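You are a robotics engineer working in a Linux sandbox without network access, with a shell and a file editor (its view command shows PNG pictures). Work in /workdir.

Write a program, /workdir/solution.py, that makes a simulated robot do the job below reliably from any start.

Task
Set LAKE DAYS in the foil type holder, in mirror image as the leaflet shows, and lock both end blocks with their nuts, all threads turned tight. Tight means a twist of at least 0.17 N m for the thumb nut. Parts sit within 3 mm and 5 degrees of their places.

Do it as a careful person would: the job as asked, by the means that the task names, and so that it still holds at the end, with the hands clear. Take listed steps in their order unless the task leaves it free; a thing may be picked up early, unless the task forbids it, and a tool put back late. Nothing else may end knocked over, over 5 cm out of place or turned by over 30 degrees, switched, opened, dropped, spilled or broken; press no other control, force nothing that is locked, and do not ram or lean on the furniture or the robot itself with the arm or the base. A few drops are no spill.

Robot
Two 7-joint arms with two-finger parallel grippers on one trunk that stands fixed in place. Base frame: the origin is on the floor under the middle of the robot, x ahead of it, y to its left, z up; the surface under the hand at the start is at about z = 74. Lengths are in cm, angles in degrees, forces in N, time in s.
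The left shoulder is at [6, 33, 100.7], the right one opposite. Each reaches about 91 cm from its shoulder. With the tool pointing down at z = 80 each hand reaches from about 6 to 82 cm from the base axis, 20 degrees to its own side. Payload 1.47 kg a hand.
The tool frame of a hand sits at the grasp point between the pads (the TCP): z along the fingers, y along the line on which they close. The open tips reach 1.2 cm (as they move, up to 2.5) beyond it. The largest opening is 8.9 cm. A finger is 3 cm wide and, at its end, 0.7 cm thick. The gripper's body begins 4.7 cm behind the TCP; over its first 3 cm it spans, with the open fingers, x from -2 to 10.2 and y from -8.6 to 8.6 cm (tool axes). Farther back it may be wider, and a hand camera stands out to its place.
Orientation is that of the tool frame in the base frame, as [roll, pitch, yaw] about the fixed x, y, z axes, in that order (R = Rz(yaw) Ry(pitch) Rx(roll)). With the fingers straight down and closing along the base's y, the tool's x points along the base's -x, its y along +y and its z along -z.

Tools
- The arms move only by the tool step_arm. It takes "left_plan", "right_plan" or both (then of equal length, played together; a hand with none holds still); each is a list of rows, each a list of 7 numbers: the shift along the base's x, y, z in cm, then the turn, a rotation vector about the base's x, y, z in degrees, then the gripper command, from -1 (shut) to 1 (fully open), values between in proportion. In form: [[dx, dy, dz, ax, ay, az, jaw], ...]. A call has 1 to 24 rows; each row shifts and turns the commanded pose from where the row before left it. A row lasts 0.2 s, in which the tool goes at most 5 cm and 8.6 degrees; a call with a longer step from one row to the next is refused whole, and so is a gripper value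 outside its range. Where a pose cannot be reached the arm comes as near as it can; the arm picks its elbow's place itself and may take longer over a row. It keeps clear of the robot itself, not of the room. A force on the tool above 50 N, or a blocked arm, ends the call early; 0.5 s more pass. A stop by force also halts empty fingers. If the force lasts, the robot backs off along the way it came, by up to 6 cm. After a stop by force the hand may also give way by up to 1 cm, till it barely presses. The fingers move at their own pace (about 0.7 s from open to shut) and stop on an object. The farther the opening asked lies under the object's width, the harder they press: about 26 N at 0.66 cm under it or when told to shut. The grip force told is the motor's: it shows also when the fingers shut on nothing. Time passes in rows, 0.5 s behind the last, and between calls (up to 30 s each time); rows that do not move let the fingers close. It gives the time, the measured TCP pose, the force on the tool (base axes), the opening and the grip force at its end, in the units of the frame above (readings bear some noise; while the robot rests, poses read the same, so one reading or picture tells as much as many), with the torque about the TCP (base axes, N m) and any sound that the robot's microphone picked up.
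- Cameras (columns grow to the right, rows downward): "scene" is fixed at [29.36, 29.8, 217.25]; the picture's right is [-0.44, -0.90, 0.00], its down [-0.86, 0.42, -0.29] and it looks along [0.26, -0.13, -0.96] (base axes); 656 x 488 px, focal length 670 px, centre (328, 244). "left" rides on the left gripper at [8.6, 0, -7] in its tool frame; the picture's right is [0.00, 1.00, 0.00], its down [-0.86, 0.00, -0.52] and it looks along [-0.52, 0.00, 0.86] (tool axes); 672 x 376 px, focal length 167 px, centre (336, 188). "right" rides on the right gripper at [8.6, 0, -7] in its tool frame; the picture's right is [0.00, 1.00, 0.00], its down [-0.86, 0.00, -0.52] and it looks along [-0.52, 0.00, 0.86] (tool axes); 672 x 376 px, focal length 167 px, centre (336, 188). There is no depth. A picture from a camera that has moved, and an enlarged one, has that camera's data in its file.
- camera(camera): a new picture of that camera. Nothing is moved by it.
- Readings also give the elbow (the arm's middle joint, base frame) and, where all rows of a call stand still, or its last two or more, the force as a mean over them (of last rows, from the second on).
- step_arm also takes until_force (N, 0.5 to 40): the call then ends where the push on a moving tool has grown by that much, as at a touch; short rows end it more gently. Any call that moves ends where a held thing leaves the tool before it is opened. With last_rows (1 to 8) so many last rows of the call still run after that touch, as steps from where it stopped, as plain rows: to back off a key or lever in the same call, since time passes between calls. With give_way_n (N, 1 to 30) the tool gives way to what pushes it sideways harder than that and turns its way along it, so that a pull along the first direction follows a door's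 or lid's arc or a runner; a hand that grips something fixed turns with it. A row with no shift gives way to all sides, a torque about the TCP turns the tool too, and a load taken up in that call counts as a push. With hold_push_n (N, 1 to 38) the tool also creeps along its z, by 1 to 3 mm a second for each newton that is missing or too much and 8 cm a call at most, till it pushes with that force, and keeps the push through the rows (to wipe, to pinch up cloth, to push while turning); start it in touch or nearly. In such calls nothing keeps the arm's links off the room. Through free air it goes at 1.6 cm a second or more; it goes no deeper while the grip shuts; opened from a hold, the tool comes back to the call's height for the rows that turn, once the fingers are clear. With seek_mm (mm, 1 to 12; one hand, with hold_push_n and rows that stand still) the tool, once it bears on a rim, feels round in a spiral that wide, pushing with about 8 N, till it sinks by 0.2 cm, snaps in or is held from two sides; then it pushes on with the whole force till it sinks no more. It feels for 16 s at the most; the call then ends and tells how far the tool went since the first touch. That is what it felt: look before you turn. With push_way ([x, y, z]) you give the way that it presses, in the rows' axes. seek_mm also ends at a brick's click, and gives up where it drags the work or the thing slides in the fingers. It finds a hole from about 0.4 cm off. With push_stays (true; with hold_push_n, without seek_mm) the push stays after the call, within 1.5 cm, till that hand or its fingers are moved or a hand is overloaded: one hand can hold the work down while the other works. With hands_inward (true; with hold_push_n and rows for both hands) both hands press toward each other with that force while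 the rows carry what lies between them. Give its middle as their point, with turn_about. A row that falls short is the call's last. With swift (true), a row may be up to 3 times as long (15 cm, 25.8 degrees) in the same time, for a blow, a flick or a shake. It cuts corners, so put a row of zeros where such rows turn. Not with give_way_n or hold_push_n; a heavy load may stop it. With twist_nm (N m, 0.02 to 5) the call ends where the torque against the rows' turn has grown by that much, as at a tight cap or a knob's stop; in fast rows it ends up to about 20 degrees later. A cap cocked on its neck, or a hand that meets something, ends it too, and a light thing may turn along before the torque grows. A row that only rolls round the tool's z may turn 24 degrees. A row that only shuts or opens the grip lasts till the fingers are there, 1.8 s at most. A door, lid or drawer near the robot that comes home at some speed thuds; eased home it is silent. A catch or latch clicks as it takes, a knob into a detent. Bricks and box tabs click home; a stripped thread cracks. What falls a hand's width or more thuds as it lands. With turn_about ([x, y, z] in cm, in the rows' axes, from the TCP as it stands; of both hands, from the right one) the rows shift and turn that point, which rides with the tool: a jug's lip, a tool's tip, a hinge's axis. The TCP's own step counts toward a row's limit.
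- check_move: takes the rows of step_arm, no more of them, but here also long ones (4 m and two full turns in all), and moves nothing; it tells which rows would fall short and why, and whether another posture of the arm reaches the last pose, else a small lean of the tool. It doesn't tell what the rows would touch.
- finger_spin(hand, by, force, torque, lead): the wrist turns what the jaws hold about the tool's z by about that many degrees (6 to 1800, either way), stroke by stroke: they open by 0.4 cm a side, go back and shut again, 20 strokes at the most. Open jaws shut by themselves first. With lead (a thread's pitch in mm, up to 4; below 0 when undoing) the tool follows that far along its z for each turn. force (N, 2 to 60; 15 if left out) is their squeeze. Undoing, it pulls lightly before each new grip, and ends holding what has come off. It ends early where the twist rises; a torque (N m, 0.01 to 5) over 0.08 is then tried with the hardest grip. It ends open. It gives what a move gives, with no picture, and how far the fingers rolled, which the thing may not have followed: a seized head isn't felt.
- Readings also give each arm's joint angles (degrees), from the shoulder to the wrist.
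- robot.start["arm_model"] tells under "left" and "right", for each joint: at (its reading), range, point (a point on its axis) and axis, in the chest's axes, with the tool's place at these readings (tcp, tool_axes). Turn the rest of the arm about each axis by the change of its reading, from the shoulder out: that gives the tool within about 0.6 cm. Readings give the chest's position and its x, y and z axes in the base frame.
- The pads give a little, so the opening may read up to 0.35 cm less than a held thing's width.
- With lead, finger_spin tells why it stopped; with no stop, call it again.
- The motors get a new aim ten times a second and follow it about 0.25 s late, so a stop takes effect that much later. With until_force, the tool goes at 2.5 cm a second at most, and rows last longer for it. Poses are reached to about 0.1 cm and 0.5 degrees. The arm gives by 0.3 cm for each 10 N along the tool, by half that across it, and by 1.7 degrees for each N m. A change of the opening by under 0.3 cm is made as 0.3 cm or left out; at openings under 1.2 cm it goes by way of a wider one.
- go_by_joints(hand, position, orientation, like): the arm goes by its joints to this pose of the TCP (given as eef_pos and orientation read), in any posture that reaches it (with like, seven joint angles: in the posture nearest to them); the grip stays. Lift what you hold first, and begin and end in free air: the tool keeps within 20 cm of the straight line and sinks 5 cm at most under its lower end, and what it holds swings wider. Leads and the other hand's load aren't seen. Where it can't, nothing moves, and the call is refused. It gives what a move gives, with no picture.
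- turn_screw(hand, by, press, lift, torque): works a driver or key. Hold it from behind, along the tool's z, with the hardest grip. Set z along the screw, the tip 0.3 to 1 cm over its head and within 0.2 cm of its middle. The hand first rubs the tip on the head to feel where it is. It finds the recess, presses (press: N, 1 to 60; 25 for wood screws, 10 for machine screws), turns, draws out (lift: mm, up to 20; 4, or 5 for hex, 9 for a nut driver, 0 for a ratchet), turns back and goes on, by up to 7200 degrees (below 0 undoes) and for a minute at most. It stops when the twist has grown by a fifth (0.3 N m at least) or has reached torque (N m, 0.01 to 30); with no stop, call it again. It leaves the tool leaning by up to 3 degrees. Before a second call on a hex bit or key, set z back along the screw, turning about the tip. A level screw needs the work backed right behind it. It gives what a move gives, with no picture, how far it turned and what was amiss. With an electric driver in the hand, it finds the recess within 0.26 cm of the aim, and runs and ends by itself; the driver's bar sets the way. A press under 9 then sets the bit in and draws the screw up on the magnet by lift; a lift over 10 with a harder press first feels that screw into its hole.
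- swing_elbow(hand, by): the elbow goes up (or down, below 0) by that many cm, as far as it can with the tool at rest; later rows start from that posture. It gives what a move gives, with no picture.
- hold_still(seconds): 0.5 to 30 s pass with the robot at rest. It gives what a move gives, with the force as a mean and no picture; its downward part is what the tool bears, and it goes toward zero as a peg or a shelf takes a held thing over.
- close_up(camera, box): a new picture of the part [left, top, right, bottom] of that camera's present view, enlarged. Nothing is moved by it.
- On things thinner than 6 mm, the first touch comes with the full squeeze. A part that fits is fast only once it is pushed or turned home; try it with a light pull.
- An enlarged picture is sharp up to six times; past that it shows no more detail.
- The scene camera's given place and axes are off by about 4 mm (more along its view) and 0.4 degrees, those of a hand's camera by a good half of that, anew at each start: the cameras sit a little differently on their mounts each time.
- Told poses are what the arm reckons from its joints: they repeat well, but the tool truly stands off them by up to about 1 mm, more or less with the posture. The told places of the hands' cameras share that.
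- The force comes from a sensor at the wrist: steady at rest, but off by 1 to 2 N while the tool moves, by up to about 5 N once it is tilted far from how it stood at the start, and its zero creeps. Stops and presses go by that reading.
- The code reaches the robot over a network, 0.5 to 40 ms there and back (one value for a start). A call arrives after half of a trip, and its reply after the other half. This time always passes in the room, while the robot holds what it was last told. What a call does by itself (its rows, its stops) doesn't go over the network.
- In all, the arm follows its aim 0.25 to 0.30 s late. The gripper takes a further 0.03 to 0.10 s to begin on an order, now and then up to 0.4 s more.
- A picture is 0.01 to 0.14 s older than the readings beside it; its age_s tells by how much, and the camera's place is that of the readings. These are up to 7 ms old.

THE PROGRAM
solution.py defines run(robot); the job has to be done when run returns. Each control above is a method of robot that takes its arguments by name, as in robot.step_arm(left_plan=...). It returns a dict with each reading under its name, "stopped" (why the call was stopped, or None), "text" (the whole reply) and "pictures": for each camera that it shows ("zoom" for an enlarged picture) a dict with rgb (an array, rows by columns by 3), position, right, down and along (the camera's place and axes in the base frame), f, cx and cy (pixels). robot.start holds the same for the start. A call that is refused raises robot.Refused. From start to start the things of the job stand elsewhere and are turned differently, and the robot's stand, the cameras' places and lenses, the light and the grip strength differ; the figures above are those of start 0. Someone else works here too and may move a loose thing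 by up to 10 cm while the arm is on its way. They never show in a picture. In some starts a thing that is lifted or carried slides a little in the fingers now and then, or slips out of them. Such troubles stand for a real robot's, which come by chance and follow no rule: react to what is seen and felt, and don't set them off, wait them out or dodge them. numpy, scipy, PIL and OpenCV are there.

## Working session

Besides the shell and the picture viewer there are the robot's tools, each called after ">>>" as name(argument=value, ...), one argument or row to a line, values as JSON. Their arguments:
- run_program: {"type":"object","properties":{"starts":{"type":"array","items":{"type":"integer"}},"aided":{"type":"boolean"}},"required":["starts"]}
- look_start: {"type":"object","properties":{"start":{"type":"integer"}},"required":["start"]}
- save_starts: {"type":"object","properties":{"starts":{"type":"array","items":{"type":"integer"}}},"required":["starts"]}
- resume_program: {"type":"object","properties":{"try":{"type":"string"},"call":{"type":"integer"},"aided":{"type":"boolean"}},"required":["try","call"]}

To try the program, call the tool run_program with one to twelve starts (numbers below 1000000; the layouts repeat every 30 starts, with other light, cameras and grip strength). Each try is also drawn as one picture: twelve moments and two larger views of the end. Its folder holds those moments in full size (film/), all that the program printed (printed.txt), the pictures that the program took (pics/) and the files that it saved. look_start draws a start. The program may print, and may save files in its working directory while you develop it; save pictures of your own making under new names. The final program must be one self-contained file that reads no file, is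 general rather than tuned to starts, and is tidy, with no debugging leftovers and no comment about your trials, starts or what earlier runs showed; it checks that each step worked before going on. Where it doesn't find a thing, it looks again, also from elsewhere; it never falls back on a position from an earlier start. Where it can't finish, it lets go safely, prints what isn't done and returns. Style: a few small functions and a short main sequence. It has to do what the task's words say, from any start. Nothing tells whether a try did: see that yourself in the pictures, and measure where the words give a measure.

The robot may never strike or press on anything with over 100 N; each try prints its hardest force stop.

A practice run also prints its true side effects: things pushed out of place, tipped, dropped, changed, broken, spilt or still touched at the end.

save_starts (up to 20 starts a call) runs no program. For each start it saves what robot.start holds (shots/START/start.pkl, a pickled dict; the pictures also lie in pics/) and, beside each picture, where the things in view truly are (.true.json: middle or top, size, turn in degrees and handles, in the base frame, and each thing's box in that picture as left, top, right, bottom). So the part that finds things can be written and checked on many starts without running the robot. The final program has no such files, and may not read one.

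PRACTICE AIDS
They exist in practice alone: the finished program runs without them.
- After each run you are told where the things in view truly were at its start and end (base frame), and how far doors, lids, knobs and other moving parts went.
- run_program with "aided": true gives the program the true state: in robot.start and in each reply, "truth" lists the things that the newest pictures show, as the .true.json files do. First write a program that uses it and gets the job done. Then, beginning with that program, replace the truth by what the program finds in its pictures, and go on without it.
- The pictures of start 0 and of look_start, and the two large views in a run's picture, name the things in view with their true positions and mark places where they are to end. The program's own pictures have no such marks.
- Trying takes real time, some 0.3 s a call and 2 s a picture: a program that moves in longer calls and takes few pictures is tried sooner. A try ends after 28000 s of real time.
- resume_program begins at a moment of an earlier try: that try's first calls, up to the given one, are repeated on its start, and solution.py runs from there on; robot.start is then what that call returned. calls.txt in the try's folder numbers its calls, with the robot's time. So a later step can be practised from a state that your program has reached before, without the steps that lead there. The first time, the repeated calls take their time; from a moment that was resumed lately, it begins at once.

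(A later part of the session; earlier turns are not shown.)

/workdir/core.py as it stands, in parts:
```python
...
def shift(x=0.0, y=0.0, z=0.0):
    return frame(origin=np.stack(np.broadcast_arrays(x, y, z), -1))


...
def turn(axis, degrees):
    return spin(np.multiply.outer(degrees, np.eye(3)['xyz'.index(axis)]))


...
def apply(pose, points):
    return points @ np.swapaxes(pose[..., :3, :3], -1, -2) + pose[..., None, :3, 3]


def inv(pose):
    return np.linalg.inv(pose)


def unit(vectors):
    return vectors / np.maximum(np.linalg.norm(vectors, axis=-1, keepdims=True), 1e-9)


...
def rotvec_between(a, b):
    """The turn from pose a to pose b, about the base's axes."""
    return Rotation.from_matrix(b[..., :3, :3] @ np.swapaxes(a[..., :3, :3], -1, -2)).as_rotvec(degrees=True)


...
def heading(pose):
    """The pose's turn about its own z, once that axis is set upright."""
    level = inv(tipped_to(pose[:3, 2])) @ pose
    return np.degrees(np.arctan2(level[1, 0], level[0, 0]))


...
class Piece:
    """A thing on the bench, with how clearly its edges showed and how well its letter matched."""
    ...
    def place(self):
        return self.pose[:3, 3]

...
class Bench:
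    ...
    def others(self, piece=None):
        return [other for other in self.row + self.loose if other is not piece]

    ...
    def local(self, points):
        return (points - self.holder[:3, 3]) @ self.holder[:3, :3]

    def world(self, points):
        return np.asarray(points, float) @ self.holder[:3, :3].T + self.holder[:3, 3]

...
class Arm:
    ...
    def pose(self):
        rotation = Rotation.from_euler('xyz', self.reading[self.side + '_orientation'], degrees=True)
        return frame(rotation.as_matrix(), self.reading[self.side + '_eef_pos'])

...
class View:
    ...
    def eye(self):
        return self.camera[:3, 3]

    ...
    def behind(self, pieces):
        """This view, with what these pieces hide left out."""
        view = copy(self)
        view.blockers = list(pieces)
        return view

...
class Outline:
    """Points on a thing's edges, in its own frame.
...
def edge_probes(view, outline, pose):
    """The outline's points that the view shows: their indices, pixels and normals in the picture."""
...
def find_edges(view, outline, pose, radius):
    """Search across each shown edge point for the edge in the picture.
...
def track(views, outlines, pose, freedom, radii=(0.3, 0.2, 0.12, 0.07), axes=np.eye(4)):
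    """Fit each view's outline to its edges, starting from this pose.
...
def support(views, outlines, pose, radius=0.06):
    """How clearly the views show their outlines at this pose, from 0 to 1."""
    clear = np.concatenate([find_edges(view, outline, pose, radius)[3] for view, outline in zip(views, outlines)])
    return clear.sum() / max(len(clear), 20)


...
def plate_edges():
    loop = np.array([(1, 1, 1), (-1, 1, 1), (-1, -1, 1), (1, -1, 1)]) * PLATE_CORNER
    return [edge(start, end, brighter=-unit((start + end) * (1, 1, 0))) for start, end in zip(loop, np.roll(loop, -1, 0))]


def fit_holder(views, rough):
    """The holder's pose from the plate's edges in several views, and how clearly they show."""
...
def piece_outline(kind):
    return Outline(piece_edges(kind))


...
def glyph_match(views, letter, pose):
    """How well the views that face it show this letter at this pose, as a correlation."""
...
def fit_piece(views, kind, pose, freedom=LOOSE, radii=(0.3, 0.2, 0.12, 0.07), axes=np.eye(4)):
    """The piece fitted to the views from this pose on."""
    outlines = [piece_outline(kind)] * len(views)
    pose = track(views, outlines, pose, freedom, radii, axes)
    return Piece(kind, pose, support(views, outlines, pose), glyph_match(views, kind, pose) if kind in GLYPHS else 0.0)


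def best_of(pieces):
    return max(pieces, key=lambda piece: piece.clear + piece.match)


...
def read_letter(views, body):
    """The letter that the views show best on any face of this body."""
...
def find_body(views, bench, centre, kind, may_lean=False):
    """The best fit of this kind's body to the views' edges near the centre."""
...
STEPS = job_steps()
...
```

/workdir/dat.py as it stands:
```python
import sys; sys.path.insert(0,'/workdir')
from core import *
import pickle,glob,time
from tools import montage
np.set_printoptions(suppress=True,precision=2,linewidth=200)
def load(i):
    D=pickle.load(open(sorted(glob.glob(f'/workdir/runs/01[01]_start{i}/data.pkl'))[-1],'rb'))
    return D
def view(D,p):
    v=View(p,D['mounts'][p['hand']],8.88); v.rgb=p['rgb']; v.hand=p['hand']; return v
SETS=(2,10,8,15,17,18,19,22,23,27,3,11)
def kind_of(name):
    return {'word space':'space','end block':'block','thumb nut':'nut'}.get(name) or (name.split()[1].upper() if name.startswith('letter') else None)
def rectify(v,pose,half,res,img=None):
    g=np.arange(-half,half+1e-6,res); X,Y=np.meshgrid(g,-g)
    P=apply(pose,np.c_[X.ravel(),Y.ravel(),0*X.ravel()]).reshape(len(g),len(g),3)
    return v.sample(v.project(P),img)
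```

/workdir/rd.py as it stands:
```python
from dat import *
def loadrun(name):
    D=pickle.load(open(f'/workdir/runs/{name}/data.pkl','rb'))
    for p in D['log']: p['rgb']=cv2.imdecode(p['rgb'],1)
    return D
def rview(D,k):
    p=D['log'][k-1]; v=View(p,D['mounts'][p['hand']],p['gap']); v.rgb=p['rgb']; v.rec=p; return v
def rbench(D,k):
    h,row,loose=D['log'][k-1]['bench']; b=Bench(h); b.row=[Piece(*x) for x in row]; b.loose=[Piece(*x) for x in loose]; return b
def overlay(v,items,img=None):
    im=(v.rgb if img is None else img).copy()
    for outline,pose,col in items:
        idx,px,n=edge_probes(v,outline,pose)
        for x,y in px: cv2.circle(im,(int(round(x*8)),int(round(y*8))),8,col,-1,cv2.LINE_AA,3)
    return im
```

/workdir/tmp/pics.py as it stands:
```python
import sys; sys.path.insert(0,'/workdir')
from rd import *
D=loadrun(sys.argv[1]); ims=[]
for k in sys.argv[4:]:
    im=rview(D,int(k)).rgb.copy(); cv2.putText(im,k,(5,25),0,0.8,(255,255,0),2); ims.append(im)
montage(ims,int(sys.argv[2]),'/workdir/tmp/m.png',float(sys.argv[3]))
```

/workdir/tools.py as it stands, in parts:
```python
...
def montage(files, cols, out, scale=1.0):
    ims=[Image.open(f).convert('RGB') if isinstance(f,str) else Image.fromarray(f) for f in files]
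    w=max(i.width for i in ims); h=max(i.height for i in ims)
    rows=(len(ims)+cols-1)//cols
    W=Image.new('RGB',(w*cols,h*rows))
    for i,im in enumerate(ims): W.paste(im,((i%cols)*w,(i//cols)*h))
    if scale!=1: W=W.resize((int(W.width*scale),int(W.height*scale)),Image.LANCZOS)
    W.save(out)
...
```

View /workdir/tmp/m.png

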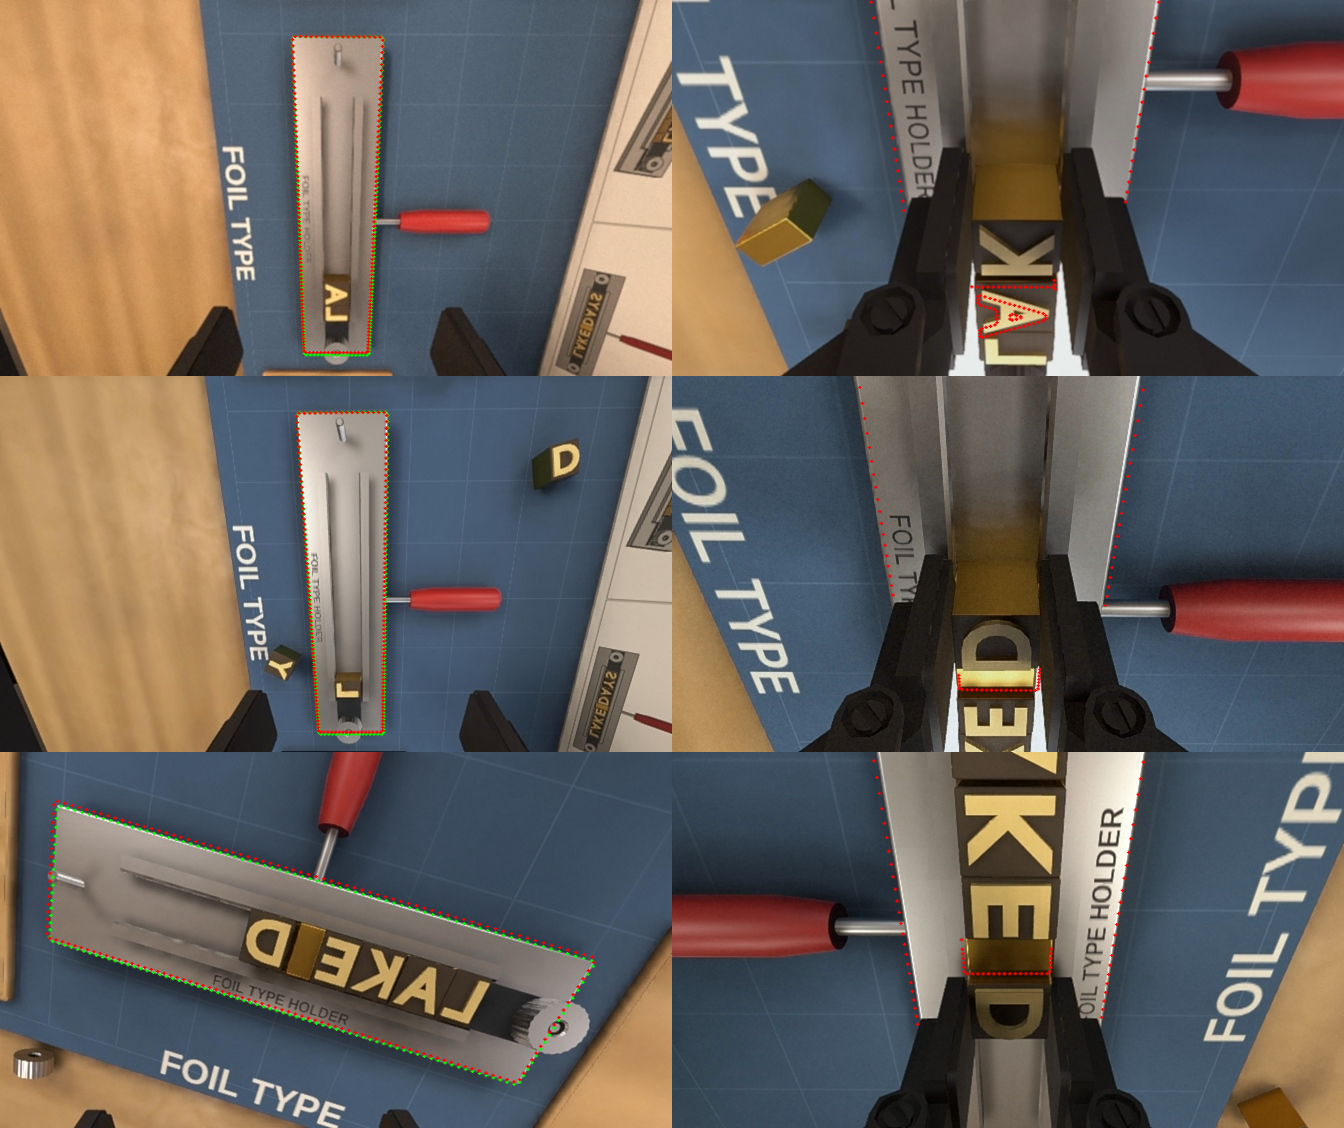

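```bash
cd /workdir && cat > tmp/t_x.py <<'EOF'
import sys; sys.path.insert(0,'/workdir')
from rd import *
import re
out=[]
for f in sorted(glob.glob('runs/014_start*')):
    D=pickle.load(open(f+'/data.pkl','rb')); C={n:(name,r,kw) for n,name,r,kw in D['calls']}; ns=sorted(C)
    L=open(f+'/log.txt').read().split('\n')
    for i,l in enumerate(L):
        if ' slid ' in l:
            n=int(re.search(r' c(\d+)',l).group(1)); name,r,kw=C[n]; side='left' if 'left_plan' in kw else 'right'
            prev=C[ns[ns.index(n)-1]][1]; cmd=np.array(kw[side+'_plan'])[:,:3].sum(0); got=np.array(r[side+'_eef_pos'])-prev[side+'_eef_pos']
            nxt=C[ns[ns.index(n)+1]][1]; rel=np.array(nxt[side+'_eef_pos'])-r[side+'_eef_pos']
            row=[x for x in L[i:i+4] if ' row ' in x]
            last=row[0].split()[-2:] if row else ''
            out.append((-cmd[1],-got[1],-rel[1],got[2],r['stopped'] is not None))
            if abs(cmd[1]-got[1])>0.09: print(f[9:],side,'cmd %.2f got %.2f rel %.2f dz %.2f'%out[-1][:4],out[-1][4],last)
o=np.array(out,float); print(len(o),(o[:,1]-o[:,0]).mean(),(o[:,1]-o[:,0]).std(),o[:,2].std())
EOF
python3 tmp/t_x.py
```

```text
start0 left cmd 0.21 got 0.03 rel 0.09 dz 0.00 False ['nut:-0.03(0.70)', 'L:+0.02(0.99)']
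start10 left cmd 0.16 got 0.07 rel -0.00 dz -0.03 False ['space:-0.05(0.84)', 'D:-0.28(0.99)']
start2 left cmd 0.25 got 0.15 rel 0.05 dz 0.03 False ['A:-0.01(0.99)', 'K:-0.23(0.99)']
start2 left cmd 0.29 got 0.19 rel 0.08 dz 0.02 False ['space:+0.03(0.80)', 'D:+0.02(0.99)']
start7 left cmd 0.22 got 0.12 rel 0.01 dz 0.02 False ['space:+0.10(0.81)', 'D:-0.03(0.97)']
start7 left cmd 0.20 got 0.10 rel 0.06 dz 0.00 False ['D:-0.03(0.97)', 'A:-0.10(0.98)']
start8 left cmd 0.23 got 0.14 rel 0.01 dz 0.00 False ['L:-0.06(0.99)', 'A:-0.02(0.99)']
83 -0.024584531964997703 0.04256828254167279 0.028383660215396973
```

```bash
cd /workdir && cat > tmp/t_x.py <<'EOF'
import sys; sys.path.insert(0,'/workdir')
from rd import *
import re
res={}
for f in sorted(glob.glob('runs/014_start*')):
    D=loadrun(f[5:])
    L=open(f+'/log.txt').read().split('\n')
    ks=[int(re.search(r' p(\d+)',l).group(1)) for l in L if '] row ' in l and 'nut' in l]
    for k in ks[::2]:
        v=rview(D,k); b=rbench(D,k)
        for zf in (0.3,0):
            h=track([v.behind(b.others())], [Outline(plate_edges(), 0.25)], b.holder, (0.3, 0.3, zf, 0, 0, 0.5))
            p=h@STEPS[1][1]; rest=[Piece(q.kind,h@inv(b.holder)@q.pose) for i,q in enumerate(b.row) if i!=1]
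            s=fit_piece([v.behind(rest)],'nut',p,(0.3,0.2,0,0,0,0))
            res.setdefault(zf,[]).append(np.r_[apply(inv(h),s.place[None])[0,:2]-(12.47,0),b.local(h[:3,3]),b.local(v.eye)[2]])
for zf,r in res.items():
    r=np.array(r); print(zf,len(r),r.mean(0),r.std(0),np.sort(r[:,0])[[0,1,2,-3,-2,-1]])
EOF
python3 tmp/t_x.py; grep -h HOLDER runs/014_*/log.txt | cut -d' ' -f4-
```

```text
0.3 64 [-0.03 -0.01  0.05 -0.04 -0.02 18.56] [0.03 0.01 0.05 0.07 0.07 1.03] [-0.26 -0.07 -0.06 -0.01 -0.01 -0.01]
0 64 [-0.05 -0.01  0.05 -0.04  0.   18.56] [0.08 0.02 0.07 0.08 0.   1.03] [-0.28 -0.26 -0.22  0.09  0.11  0.2 ]
HOLDER [64.95  8.49 76.68] -89.9
HOLDER [60.1  -1.35 76.85] -90.11
HOLDER [64.98 -1.53 76.8 ] -89.97
HOLDER [ 59.98 -11.46  76.83] -90.01
HOLDER [65.02 -6.49 76.83] -89.98
HOLDER [60.08  3.54 76.85] -89.94
HOLDER [59.96 -6.49 76.92] -90.08
HOLDER [ 59.96 -11.46  76.84] -90.1
HOLDER [60.13 -6.38 76.96] -90.14
HOLDER [ 60.07 -11.49  76.87] -90.05
HOLDER [60.09 -1.46 76.88] -89.96
```

```bash
cd /workdir && cat > tmp/t_x.py <<'EOF'
import sys; sys.path.insert(0,'/workdir')
from rd import *
D=loadrun('014_start3'); print({k:(m[:3,3],rotvec_between(np.eye(4),m)) for k,m in D['mounts'].items()})
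V=[rview(D,k) for k in range(1,len(D['log'])+1) if D['log'][k-1]['f']<400][:20]
true=shift(60,-6.47,76.8)@turn('z',-90)
h,c=fit_holder(V,true); print(h[:3,3],heading(h),c)
o=Outline(plate_edges(),.25); ims=[]
for v in V:
    i,_,_,cl=find_edges(v,o,h,0.1)
    if len(i)>40: print(len(i),cl.mean().round(2)); ims.append(overlay(v,[(Outline(plate_edges(),.8),h,(255,0,0))]))
montage(ims[:4],2,'tmp/m.png')
for n in ('014_start5','014_start0','014_start17','014_start22'):
    D=loadrun(n); V=[rview(D,k) for k in range(1,30) if D['log'][k-1]['f']<400][:20]; print(n,fit_holder(V,rbench(D,60).holder)[1])
EOF
python3 tmp/t_x.py
```

```text
{'left': (array([ 0.2 ,  0.1 , -0.04]), array([-0.04,  0.  , -0.15])), 'right': (array([ 0.07,  0.23, -0.2 ]), array([-0.02, -0.  ,  0.16]))}
[60.01 -6.46 76.77] -90.55235685985294 0.4515864779966784
132 0.39
235 0.47
282 0.49
116 0.39
130 0.42
236 0.36
282 0.54
014_start5 0.6298250057053124
014_start0 0.6571431889255182
014_start17 0.7001859991414245
014_start22 0.7000375261677015
```

View /workdir/tmp/m.png

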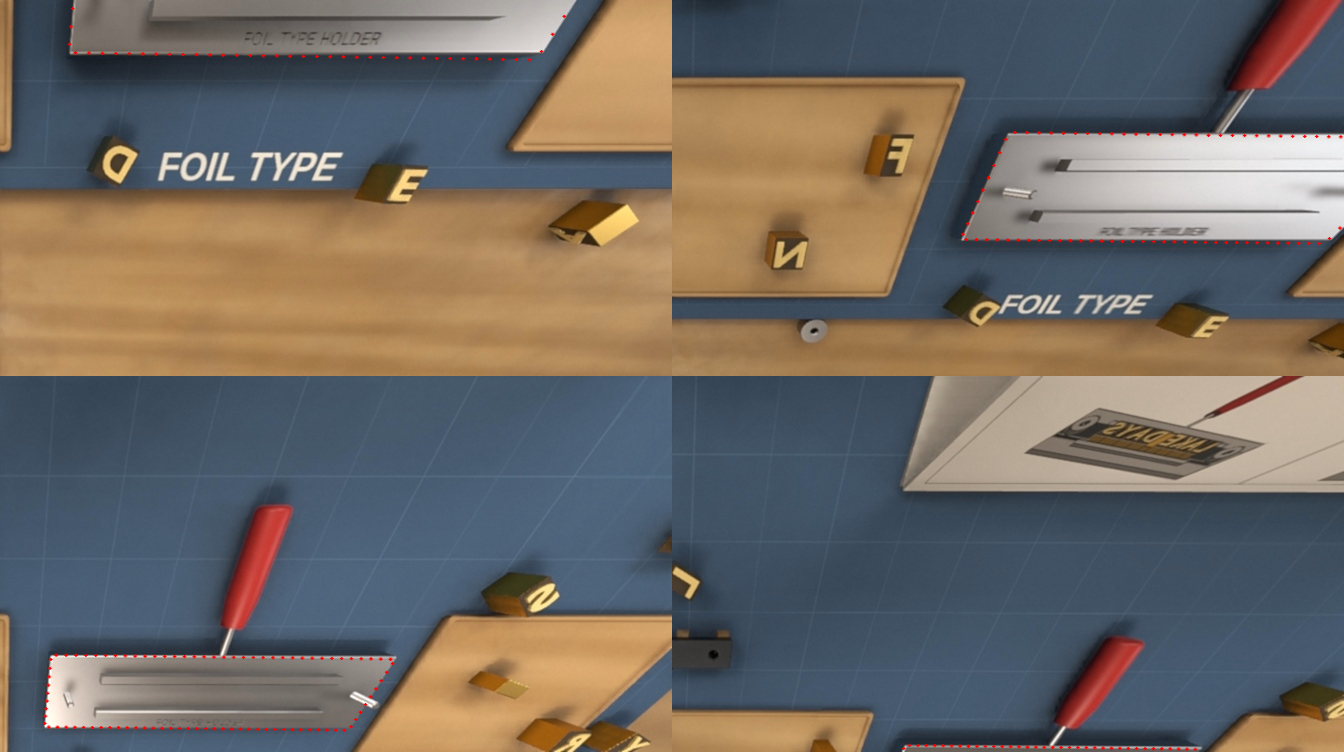

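```bash
cd /workdir && cat > tmp/t_x.py <<'EOF'
import sys; sys.path.insert(0,'/workdir')
from rd import *
for n,y in (('014_start3',-6.47),('014_start5',-6.47)):
    D=loadrun(n)
    V=[rview(D,k) for k in range(1,30) if D['log'][k-1]['f']<400][:20]
    true=shift(60,y,76.8)@turn('z',-90); o=Outline(plate_edges(),.25)
    for v in V:
        if len(edge_probes(v,o,true)[0])>200:
            h=track([v],[o],true,(.5,.5,.3,0,0,1)); print(v.rec['hand'],apply(inv(true),v.eye[None])[0],(inv(true)@h)[:3,3],round(heading(inv(true)@h),2),support([v],[o],h).round(2))
    h,c=fit_holder(V,true); print(c,support(V,[o]*20,h,.25),support(V,[o]*20,h@shift(1,1),.25))
EOF
python3 tmp/t_x.py;  grep -v "STATE\|grasp \|holder \|slid" runs/014_start11/log.txt | cut -c1-140 | sed -n '8,75p'
```

```text
left [-36.35   2.9   26.06] [ 0.15  0.1  -0.23] 0.04 0.72
left [-18.28  13.07  26.02] [-0.05  0.17  0.07] 0.05 0.65
right [35.62  2.83 26.34] [ 0.12 -0.15  0.08] 0.11 0.74
right [17.58 12.82 26.3 ] [-0.05 -0.02  0.14] 0.1 0.71
0.4515864779966784 0.6603395739424099 0.08863800753484022
left [-36.48   3.02  25.96] [ 0.15 -0.03 -0.25] 0.04 0.75
left [-18.37  12.97  25.9 ] [-0.08  0.09  0.25] 0.04 0.62
right [35.46  2.91 26.13] [0.13 0.21 0.29] -0.15 0.76
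right [17.4  12.86 26.19] [-0.1   0.13  0.15] -0.15 0.77
0.6240833232394546 0.725715245849498 0.07170615045966267
[181s c84 p43]   inspect [  4.2  -10.15  -0.5 ] 2 ('nut', np.float64(0.79), 0.0, array([-0.,  0.,  1.]))
[181s c84 p43] HOLDER [64.98 -1.53 76.8 ] -89.97
[181s c84 p43] STOCK K:0.70 Y:0.74 R:0.71 E:0.62 S:0.75 F:0.70 N:0.75 A:0.75 block:0.73 block:0.75 D:0.77 A:0.78 nut:0.79 L:0.82 space:0.75 
[181s c84 p43] MOVE block right False [31.92 12.51 -0.2 ] 7.5 7.5 180.9
[191s c86 p44]   again block [0. 0. 0.] 0.15 0.76 0.0
[195s c88 p44]   grip 5.0 5.01 [0.  0.1 0. ]
[201s c91 p45]   hold block [-0.19  0.04  0.52] -2.15 far 0.52 aside 0.22 0.79 0.0 5.01
[205s c92 p45]   lower [ 0.12 -0.04 -0.14] [ 0.1  0.3 -0.2] 5.01 True
[218s c99 p47]   inspect [-13.5  -22.85  -2.44] 2 ('block', np.float64(0.8), 0.0, array([ 0., -0.,  1.]))
[218s c99 p47] MOVE block right True [-13.54 -22.79  -2.3 ] 0.0 0.0 211.9
[230s c102 p48]   again block [-0.09  0.02  0.  ] 1.23 0.16 0.0
[230s c102 p48] TROUBLE an end block is not where it was
[237s c106 p49] row
[289s c143 p71]   inspect [-17.8  -25.69  -1.7 ] 2 ('block', np.float64(0.81), 0.0, array([-0., -0.,  1.]))
[289s c143 p71] MOVE block right True [-17.62 -25.87  -2.3 ] 0.0 0.0 282.4
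[303s c146 p72]   again block [ 0.08 -0.12  0.  ] 0.04 0.79 0.0
[306s c148 p72]   grip 2.4 2.4 [-0.1  0.3  0. ]
[311s c151 p73]   hold block [-0.06 -0.01  0.08] -0.16 far 0.1 aside 0.02 0.73 0.0 2.4
[316s c154 p74]   lower [-0.    0.06 -0.01] [-0.5  1.7  0.3] 2.4 True
[322s c158 p75] row block:-0.06(0.60)
[322s c158 p75] MOVE nut right True [  4.2  -10.46  -0.95] 0.0 0.0 321.9
[325s c160 p76]   again nut [-0.09 -0.03  0.  ] 0.02 0.72 0.0
[329s c162 p76]   grip 2.4 2.28 [ 0.  -0.1  0.1]
[333s c165 p77]   hold nut [ 0.09  0.04 -0.03] -0.9 far -0.09 aside 0.06 0.69 0.0 2.28
[336s c168 p78]   lower [0.01 0.03 0.31] [-0.5  0.8  0.3] 2.28 True
[342s c169 p78]    STOP step_arm stopped in row 2 (right hand): it sank and bears again, or is held from two sides; the commanded pose is no
[342s c169 p78]   seek [-0.02  0.07 -0.12] [-0.1  0.8  0.7] stopped in row 2 (right hand): it sank and bears again, or is held from two side
[351s c175 p80]   nut [12.47  0.05  2.38] 0.68
[354s c176 p80]   lower [-0.03 -0.03 -0.08] [-0.2  0.3 -0.2] 3.12 False
[416s c177 p80]   spin None [ 0.02  0.05 -0.26] [ 0.   0.6 -0.3] 3.51
[485s c178 p80]   spin None [ 0.04  0.05 -0.51] [ 0.3  0.4 -0.2] 3.51
[504s c179 p80]    STOP finger_spin the twist at the wrist rose to the torque asked for
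[504s c179 p80]   spin the twist at the wrist rose to the torque asked for [ 0.04  0.05 -0.5 ] [ 0.2  0.3 -0.3] 3.51
[512s c184 p82]   nut [12.45  0.03  1.73] 0.67
[515s c186 p83] row block:-0.03(0.74) nut:-0.04(0.70)
[515s c186 p83] MOVE L right False [-29.68 -13.22  -1.6 ] 52.5 37.5 514.7
[522s c188 p84]   again L [ 0.1  -0.03  0.  ] 0.44 0.85 0.0
[526s c190 p84]   grip 1.6 1.59 [0.  0.2 0. ]
[532s c193 p85]   hold L [-0.01 -0.    0.08] -0.82 far 0.06 aside 0.05 0.86 0.0 1.59
[536s c194 p85]   lower [ 0.04 -0.    0.1 ] [0.3 0.2 0. ] 1.59 True
[549s c201 p87]   inspect [-13.55 -22.94  -1.5 ] 2 ('L', np.float64(0.75), np.float64(0.97), array([-0., -0.,  1.]))
[549s c201 p87] MOVE L right True [-13.61 -23.03  -1.6 ] 0.0 0.0 543.0
[559s c204 p88]   again L [ 0.   -0.12  0.  ] 0.18 0.74 0.96
[564s c206 p88]   grip 2.4 2.4 [0.1 0.4 0.1]
[568s c209 p89]   hold L [ 0.06  0.01 -0.11] -0.37 far -0.12 aside 0.04 0.71 0.72 2.4
[573s c212 p90]   lower [-0.03  0.    0.03] [ 0.5  0.5 -0.3] 2.4 True
[573s c213 p91]   hold L [-0.08  0.    0.03] -2.2 far 0.08 aside 0.03 0.68 0.83 2.4
[581s c219 p93] row block:-0.03(0.88) nut:-0.04(0.68) L:-0.14(0.99)
[581s c219 p93] MOVE A right False [-12.33 -13.63  -1.67] 52.5 37.5 581.0
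[589s c221 p94]   again A [ 0.13 -0.04  0.  ] 0.13 0.86 0.0
[594s c223 p94]   grip 2.4 2.4 [ 0.1  0.1 -0.2]
[597s c225 p94]    STOP step_arm stopped in row 5 (right hand): the held thing left the tool; the commanded pose is now the measured one
[597s c225 p94] TROUBLE the right hand was stopped on its way: stopped in row 5 (right hand): the held thing left the tool; the commanded po
[602s c229 p95] row block:-0.03(0.84) nut:-0.05(0.66) L:-0.15(0.99)
[688s c274 p121]   inspect [ -6.97 -14.91  -1.7 ] 6 ('unknown', np.float64(0.78), 0.0, array([ 0.01,  1.  , -0.01]))
[688s c274 p121] MOVE A right False [ -6.93 -15.05  -1.6 ] 52.5 37.5 645.9
[711s c277 p122]   again A [ 0.09 -0.08  0.  ] 0.43 0.65 0.0
[715s c279 p122]   grip 2.25 2.43 [-0.3  0.3  0.6]
[722s c282 p123]   hold A [-0.11 -0.    0.17] 18.48 far 0.2 aside 0.04 0.81 0.0 2.43
[724s c283 p123]   lower [ 0.12 -0.    1.23] [ 1.  -0.5  1.1] 2.43 True
[724s c283 p123] TROUBLE something lies where the type A was to be put down
[732s c286 p123]   lower [0.07 0.07 1.51] [ 0.3  0.6 -0.3] 2.43 True
[737s c290 p124] row block:-0.03(0.86) nut:-0.05(0.70) L:-0.16(0.99)
[809s c332 p148]   inspect [-14.14 -22.41  -1.7 ] 4 ('A', np.float64(0.74), np.float64(0.78), array([-1.,  0.,  0.]))
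[809s c332 p148] MOVE A right False [-14.17 -22.39  -1.67] 52.5 37.5 785.4
[831s c335 p149]   again A [0.03 0.   0.  ] 0.01 0.84 0.0
[836s c337 p149]   grip 2.4 2.4 [-0.1 -0.8  2.4]
[841s c340 p150]   hold A [-0.11 -0.01 -0.  ] -1.49 far 0.07 aside 0.08 0.85 0.0 2.4
```

```bash
cd /workdir && python3 tmp/pics.py 014_start11 3 0.66 94 116 117 118 119 120 121 122 123; grep -v "STATE\|holder \|slid" runs/014_start17/log.txt | cut -c1-150 | sed -n '/MOVE E/,$p' | head -60
```

```text
[530s c202 p76] MOVE E right False [35.36 18.13 -0.4 ] 22.5 22.5 504.1
[544s c205 p77]   again E [-0.01 -0.01  0.  ] 0.12 0.77 0.98
[547s c206 p77]   grasp [ 0.01 -0.04 -0.05] [ 1.3 -1.1 -0.3] False
[548s c207 p77]   grip 1.75 1.76 [ 0.8 -0.9  1.3]
[549s c208 p77]    STOP step_arm stopped in row 4 (right hand): the held thing left the tool; the commanded pose is now the measured one
[549s c208 p77] TROUBLE the type E is not in the fingers as it should be
[556s c212 p78] row block:-0.02(0.81) nut:-0.03(0.76) L:-0.01(0.99) A:+0.02(0.99) K:-0.12(0.99)
[638s c256 p104]   inspect [33.25 18.76 -0.5 ] 6 ('unknown', np.float64(0.76), 0.0, array([-1., -0., -0.]))
[689s c268 p110]   inspect [ 4.15 -9.24 -0.5 ] 6 ('unknown', np.float64(0.43), 0.0, array([-0.1,  1. ,  0. ]))
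[710s c275 p113]   inspect [-13.71  -0.04   1.1 ] 3 ('unknown', np.float64(0.36), 0.0, array([0.04, 1.  , 0.07]))
[757s c288 p119]   inspect [ 2.06 -0.06  1.1 ] 6 ('unknown', np.float64(0.47), 0.0, array([-1.  , -0.01,  0.  ]))
[802s c300 p125]   inspect [-5.63 -9.06 -0.5 ] 6 ('unknown', np.float64(0.4), 0.0, array([-0.13, -0.06,  0.99]))
[814s c304 p127]   inspect [43.08 29.19 -1.7 ] 2 ('unknown', np.float64(0.37), 0.0, array([0.03, 0.02, 1.  ]))
[849s c314 p132]   inspect [33.69 12.52 -0.5 ] 5 ('unknown', np.float64(0.4), 0.0, array([-1.  , -0.02,  0.04]))
[864s c320 p135]   inspect [30.45 12.87 -0.5 ] 3 ('unknown', np.float64(0.4), 0.0, array([-1.  ,  0.02,  0.02]))
[864s c320 p135] TROUBLE the type E is not to be seen
[872s c324 p136] row block:-0.02(0.90) nut:-0.02(0.79) L:+0.01(0.99) A:+0.01(0.98) K:-0.12(0.99)
[954s c368 p162]   inspect [33.28 18.82 -0.5 ] 6 ('unknown', np.float64(0.79), 0.0, array([-1.  , -0.  , -0.01]))
[954s c368 p162] MOVE E right False [33.3  18.91 -0.73] 37.5 37.5 954.5
[974s c370 p163]   again E [0.01 0.01 0.  ] 0.08 0.89 0.0
[977s c371 p163]   grasp [ 0.01  0.03 -0.08] [-1.6 -3.2 -0.5] False
[978s c372 p163]   grip 2.4 2.4 [-1.6 -3.2 -0.4]
[984s c375 p164]   hold E [-0.07  0.03  0.1 ] 1.79 far 0.12 aside 0.04 0.87 0.0 2.4
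[988s c376 p164]   lower [0.04 0.06 0.  ] [-3.   1.6  2. ] 2.4 True
[1042s c392 p170]   inspect [-18.55 -22.96  -1.93] 6 ('unknown', np.float64(0.65), 0.0, array([-1.  , -0.01, -0.  ]))
[1042s c392 p170] TROUBLE the type E is not to be seen
[1066s c398 p171] row block:-0.02(0.90) nut:-0.03(0.75) L:+0.01(0.99) A:+0.02(0.99) K:-0.12(0.99)
[1160s c445 p197]   inspect [-18.4  -22.91  -1.7 ] 6 ('E', np.float64(0.55), np.float64(0.84), array([-1., -0., -0.]))
[1160s c445 p197] MOVE E right False [-18.53 -23.05  -1.92] 52.5 37.5 1114.8
[1186s c448 p198]   again E [ 0.05 -0.02  0.  ] 0.5 0.86 0.0
[1189s c449 p198]   grasp [ 0.02 -0.   -0.01] [ 1.6 -2.8 -1.6] False
[1190s c450 p198]   grip 2.4 2.4 [ 1.9 -3.  -1.7]
[1197s c453 p199]   hold E [-0.14 -0.02 -0.02] 0.2 far 0.08 aside 0.12 0.88 0.0 2.4
[1200s c454 p199]   lower [-0.04 -0.02  0.07] [2.2 1.  0.6] 2.4 True
[1209s c460 p201]   inspect [ -6.49 -23.04  -1.53] 2 ('E', np.float64(0.63), np.float64(0.8), array([0., 0., 1.]))
[1209s c460 p201] MOVE E right True [ -6.45 -22.99  -1.6 ] 0.0 0.0 1208.6
[1211s c462 p202]   again E [ 0.01 -0.07  0.  ] 0.0 0.76 0.9
[1214s c463 p202]   grasp [-0.    0.01  0.02] [0.2 0.  0.4] False
[1215s c464 p202]   grip 2.4 2.4 [0.  0.1 0.5]
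[1219s c467 p203]   hold E [ 0.01 -0.    0.01] -0.56 far -0.0 aside 0.01 0.75 0.63 2.4
[1222s c470 p204]   lower [0.01 0.06 0.67] [ 0.2 -0.3 -0.4] 2.4 True
[1223s c472 p205]   hold E [ 0.01  0.01 -0.  ] 0.07 far -0.01 aside 0.01 0.76 0.63 2.4
[1228s c475 p206]   lower [0.03 0.02 0.  ] [ 0.1 -0.1  0.4] 2.4 True
[1228s c476 p207]   hold E [-0.07  0.01 -0.01] -1.17 far 0.05 aside 0.06 0.77 0.9 2.4
[1235s c482 p209] row block:-0.02(0.91) nut:-0.10(0.77) L:-0.03(0.97) A:-0.01(0.98) K:-0.08(0.92) E:+0.00(0.99)
[1235s c482 p209] MOVE space right False [ 24.52 -12.55  -2.2 ] 15.0 15.0 1234.6
[1244s c484 p210]   again space [-0.05  0.01  0.  ] 0.21 0.67 0.0
[1247s c485 p210]   grasp [-0.02  0.02 -0.03] [-0.6  1.3  0.9] False
[1248s c486 p210]   grip 2.4 2.4 [-0.5  1.2  1. ]
[1252s c489 p211]   hold space [-0.13  0.02  0.14] -0.67 far 0.19 aside 0.02 0.85 0.0 2.4
[1255s c490 p211]   lower [0.   0.01 0.03] [0.  1.2 1.3] 2.4 True
[1264s c496 p213]   inspect [  5.5  -23.02  -2.17] 2 ('space', np.float64(0.67), 0.0, array([-1., -0.,  0.]))
[1264s c496 p213] MOVE space left False [  5.5  -22.91  -2.2 ] 45.0 30.0 1181.3
[1284s c500 p214]   again space [-0.09 -0.    0.  ] 0.24 0.75 0.0
[1287s c501 p214]   grasp [-0.03 -0.07 -0.05] [ 0.3 -0.5 -0.2] False
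[1288s c502 p214]   grip 2.4 2.4 [ 0.5 -0.3 -0.1]
[1292s c504 p214]    STOP step_arm stopped in row 11 (left hand): the held thing left the tool; the commanded pose is now the measured one
[1292s c504 p214] TROUBLE the left hand was stopped on its way: stopped in row 11 (left hand): the held thing left the tool; the commanded pose is now
[1307s c510 p215] row block:-0.03(0.82) nut:-0.02(0.75) L:-0.00(0.99) A:+0.05(0.99) K:+0.03(0.99) E:+0.05(0.99)
[1353s c546 p237]   inspect [  0.79 -19.27  -1.7 ] 2 ('space', np.float64(0.73), 0.0, array([-1.,  0., -0.]))
```

View /workdir/tmp/m.png

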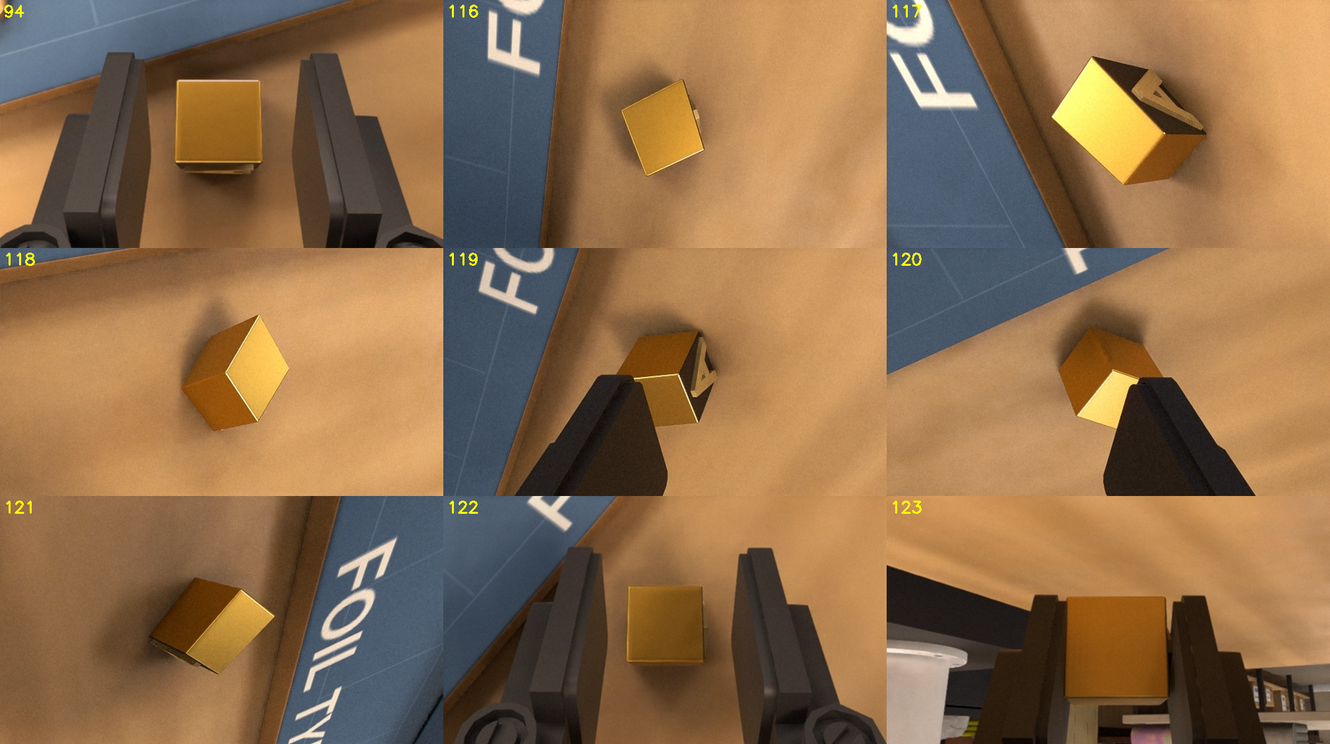

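```bash
cd /workdir && python3 tmp/pics.py 014_start17 4 0.5 99 100 101 102 103 104 200 201 165 166 167 168 169 170 163 164; cat > tmp/t_x.py <<'EOF'
import sys; sys.path.insert(0,'/workdir')
from rd import *
for n,ks,c,k0 in (('014_start11',range(116,122),(-6.97,-14.91,-1.7),'A'),('014_start17',range(99,105),(33.25,18.76,-.5),'E'),('014_start17',range(165,171),(-18.55,-22.96,-1.93),'E'),('014_start17',range(200,202),(-6.49,-23.04,-1.53),'E')):
    D=loadrun(n); V=[rview(D,k) for k in ks]; b=rbench(D,ks[0]); c=b.world(c)
    print(n,{k:(m[:3,3],rotvec_between(np.eye(4),m)) for k,m in D['mounts'].items()})
    body=best_of([find_body(V,b,c,k) for k in 'LSKA']); L=read_letter(V,body)
    print(body.kind,round(body.clear,2),L.kind,round(L.clear,2),round(L.match,2),L.pose[:3,2])
    for v in V:
        s=fit_piece([v],L.kind,L.pose,(.1,.1,.1,0,0,0),(.2,.12,.07))
        d=s.place-L.place
        print('   facing %.2f'%(unit(v.eye-c)@L.pose[:3,2]),'match %.2f'%glyph_match([v],L.kind,L.pose),'clear %.2f'%support([v],[piece_outline(L.kind)],L.pose),'-> %.2f %.2f'%(s.match,s.clear),d)
EOF
python3 tmp/t_x.py
```

```text
014_start11 {'left': (array([0.  , 0.08, 0.39]), array([-0.02, -0.01, -0.07])), 'right': (array([-0.05, -0.16,  0.12]), array([-0.01, -0.02, -0.27]))}
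A 0.77 A 0.72 0.76 [-0.8  -0.6   0.02]
   facing 0.01 match 0.00 clear 0.86 -> 0.00 0.86 [-0.01  0.01 -0.06]
   facing 0.44 match 0.77 clear 0.72 -> 0.77 0.72 [ 0.04 -0.   -0.05]
   facing -0.40 match 0.00 clear 0.67 -> 0.00 0.74 [ 0.03 -0.05 -0.03]
   facing 0.44 match 0.74 clear 0.68 -> 0.74 0.70 [-0.03  0.01 -0.03]
   facing -0.55 match 0.00 clear 0.72 -> 0.00 0.72 [-0.02 -0.   -0.01]
   facing 0.12 match 0.00 clear 0.81 -> 0.00 0.82 [ 0.    0.02 -0.01]
014_start17 {'left': (array([ 0.09, -0.09,  0.41]), array([-0.03, -0.08, -0.31])), 'right': (array([ 0.12, -0.15, -0.6 ]), array([-0.01, -0.02, -0.16]))}
L 0.76 E 0.66 0.73 [0.69 0.72 0.01]
   facing 0.03 match 0.00 clear 0.88 -> 0.00 0.89 [-0.03 -0.03 -0.06]
   facing -0.46 match 0.00 clear 0.55 -> 0.00 0.80 [ 0.05 -0.07 -0.09]
   facing 0.44 match 0.73 clear 0.69 -> 0.75 0.69 [ 0.01 -0.01 -0.01]
   facing -0.43 match 0.00 clear 0.60 -> 0.00 0.82 [-0.02 -0.01 -0.08]
   facing 0.05 match 0.00 clear 0.77 -> 0.00 0.83 [-0.04  0.   -0.02]
   facing -0.63 match 0.00 clear 0.57 -> 0.00 0.77 [ 0.  -0.  -0.1]
014_start17 {'left': (array([ 0.09, -0.09,  0.41]), array([-0.03, -0.08, -0.31])), 'right': (array([ 0.12, -0.15, -0.6 ]), array([-0.01, -0.02, -0.16]))}
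L 0.64 E 0.63 0.81 [-0.87  0.5   0.  ]
   facing 0.01 match 0.00 clear 0.73 -> 0.00 0.79 [ 0.04 -0.04  0.01]
   facing 0.56 match 0.70 clear 0.66 -> 0.70 0.65 [ 0.04  0.01 -0.03]
   facing 0.27 match 0.00 clear 0.61 -> 0.00 0.71 [ 0.03 -0.03  0.02]
   facing -0.34 match 0.00 clear 0.69 -> 0.00 0.74 [-0.01 -0.   -0.02]
   facing -0.62 match 0.00 clear 0.38 -> 0.00 0.71 [-0.09 -0.1  -0.01]
   facing 0.69 match 0.88 clear 0.67 -> 0.88 0.67 [ 0.   -0.01 -0.02]
014_start17 {'left': (array([ 0.09, -0.09,  0.41]), array([-0.03, -0.08, -0.31])), 'right': (array([ 0.12, -0.15, -0.6 ]), array([-0.01, -0.02, -0.16]))}
L 0.75 E 0.79 0.96 [ 0. -0.  1.]
   facing 1.00 match 0.98 clear 0.81 -> 0.99 0.81 [-0.   -0.   -0.03]
   facing 0.71 match 0.93 clear 0.77 -> 0.93 0.77 [ 0.02 -0.   -0.02]
```

View /workdir/tmp/m.png

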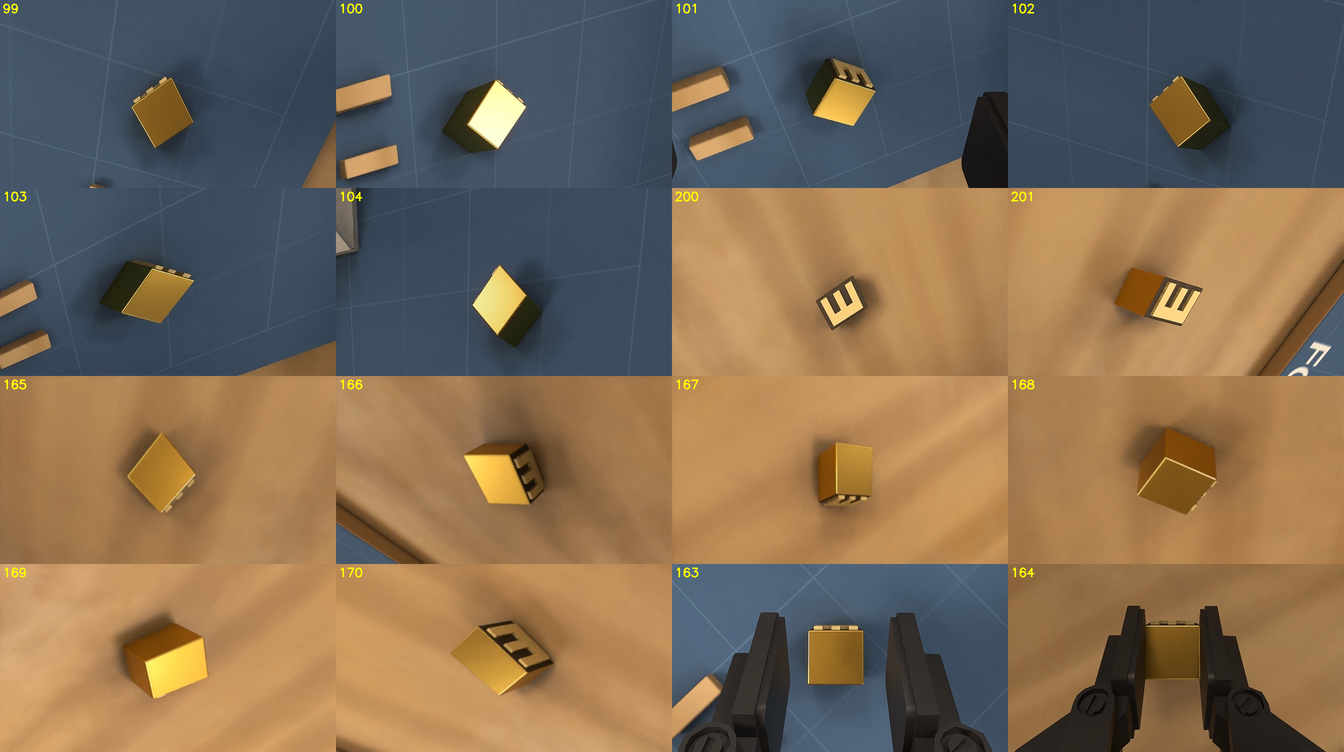

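```bash
cd /workdir && grep -B14 "TROUBLE the type E does not" runs/014_start0/log.txt | cut -c1-130; echo; for f in runs/014_*; do awk -v f=${f:9} '/ hold /{h=$5} / holder /{hh=$0} / lower /{ if (hh!="") print f,h,$0; hh="" }' $f/log.txt; done | sed 's/\[[0-9]*s c[0-9]* p[0-9]*\]//' | python3 -c "
import sys,re
n=0
for l in sys.stdin:
    v=[float(x) for x in re.findall(r'-?\d+\.\d*',l)]; n+=1
    if v[2]>0.22: print(l.rstrip())
print(n)"
```

```text
[701s c304 p121] STATE 10
[701s c304 p121] MOVE E right True [42.83  0.09  0.01] 7.5 7.5 620.0
[709s c307 p122]   again E [0.05 0.06 0.  ] 0.26 0.77 0.94
[712s c308 p122]   grasp [ 0.03 -0.    0.01] [ 0.2 -0.5  1.2] False
[713s c309 p122]   grip 2.4 2.4 [ 0.2 -0.6  1.3]
[719s c312 p123]   hold E [-0.1   0.02  0.26] 0.41 far 0.27 aside 0.08 0.72 0.64 2.4
[719s c313 p124]   holder [-0.13  0.04] 0.02 0.78
[723s c315 p124]   lower [ 0.05 -0.04  0.37] [ 0.  -0.8  1.4] 2.4 True
[724s c317 p125]   hold E [-0.2   0.02  0.33] 0.56 far 0.38 aside 0.04 0.73 0.64 2.4
[724s c318 p126]   holder [-0.11  0.03] 0.04 0.77
[728s c320 p126]   lower [0.02 0.02 0.33] [-0.1 -1.   1.6] 2.4 True
[729s c322 p127]   hold E [-0.17 -0.    0.2 ] -0.19 far 0.27 aside 0.01 0.73 0.62 2.4
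[729s c323 p128]   holder [-0.11  0.02] 0.01 0.77
[733s c325 p128]   lower [0.02 0.01 0.35] [ 0.1 -0.8  1.5] 2.4 True
[734s c326 p128] TROUBLE the type E does not go down into its place

start0 block    lower [-0.04 -0.09  2.2 ] [ 0.2 -0.6  0.4] 2.4 True
start0 L    lower [-0.    0.02  0.66] [-0.9 -0.9  1.1] 2.4 True
start0 L    lower [0.03 0.05 0.57] [-0.7 -0.8  0.2] 2.4 True
start0 L    lower [ 0.04 -0.05  0.64] [-0.5  0.3  0.3] 2.4 True
start0 E    lower [ 0.05 -0.04  0.37] [ 0.  -0.8  1.4] 2.4 True
start0 E    lower [0.02 0.02 0.33] [-0.1 -1.   1.6] 2.4 True
start0 E    lower [0.02 0.01 0.35] [ 0.1 -0.8  1.5] 2.4 True
start0 space    lower [ 0.03 -0.    0.63] [-0.5  0.4  0.5] 2.4 True
start11 nut    lower [0.01 0.03 0.31] [-0.5  0.8  0.3] 2.28 True
start11 A    lower [ 0.12 -0.    1.23] [ 1.  -0.5  1.1] 2.43 True
start11 A    lower [0.06 0.04 0.65] [-0.3  0.  -0.6] 2.4 True
start11 A    lower [0.03 0.09 0.61] [-0.3  0.2 -0.9] 2.4 True
start15 block    lower [0.07 0.03 1.97] [-0.1  0.8 -1.4] 2.4 True
start17 E    lower [0.01 0.06 0.67] [ 0.2 -0.3 -0.4] 2.4 True
start18 block    lower [-0.02  0.    0.68] [-0.9 -0.4  0.2] 2.39 True
start18 space    lower [0.03 0.07 0.56] [-1.2  0.9  0.5] 2.39 True
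start2 A    lower [-0.01 -0.    0.63] [-0.4 -0.1 -1.4] 2.39 True
start2 A    lower [0.04 0.01 0.59] [-0.1 -0.6 -0.3] 2.39 True
start22 nut    lower [0.07 0.03 0.33] [-0.4 -0.3 -0.3] 2.4 True
start5 block    lower [-0.03 -0.08  2.11] [ 0.4 -0.3 -0.8] 2.41 True
start8 E    lower [0.02 0.01 0.67] [-1.6  0.2 -0.5] 2.41 True
start8 Y    lower [ 0.05 -0.01  0.65] [-0.4 -0.4 -0.8] 2.41 True
148
```

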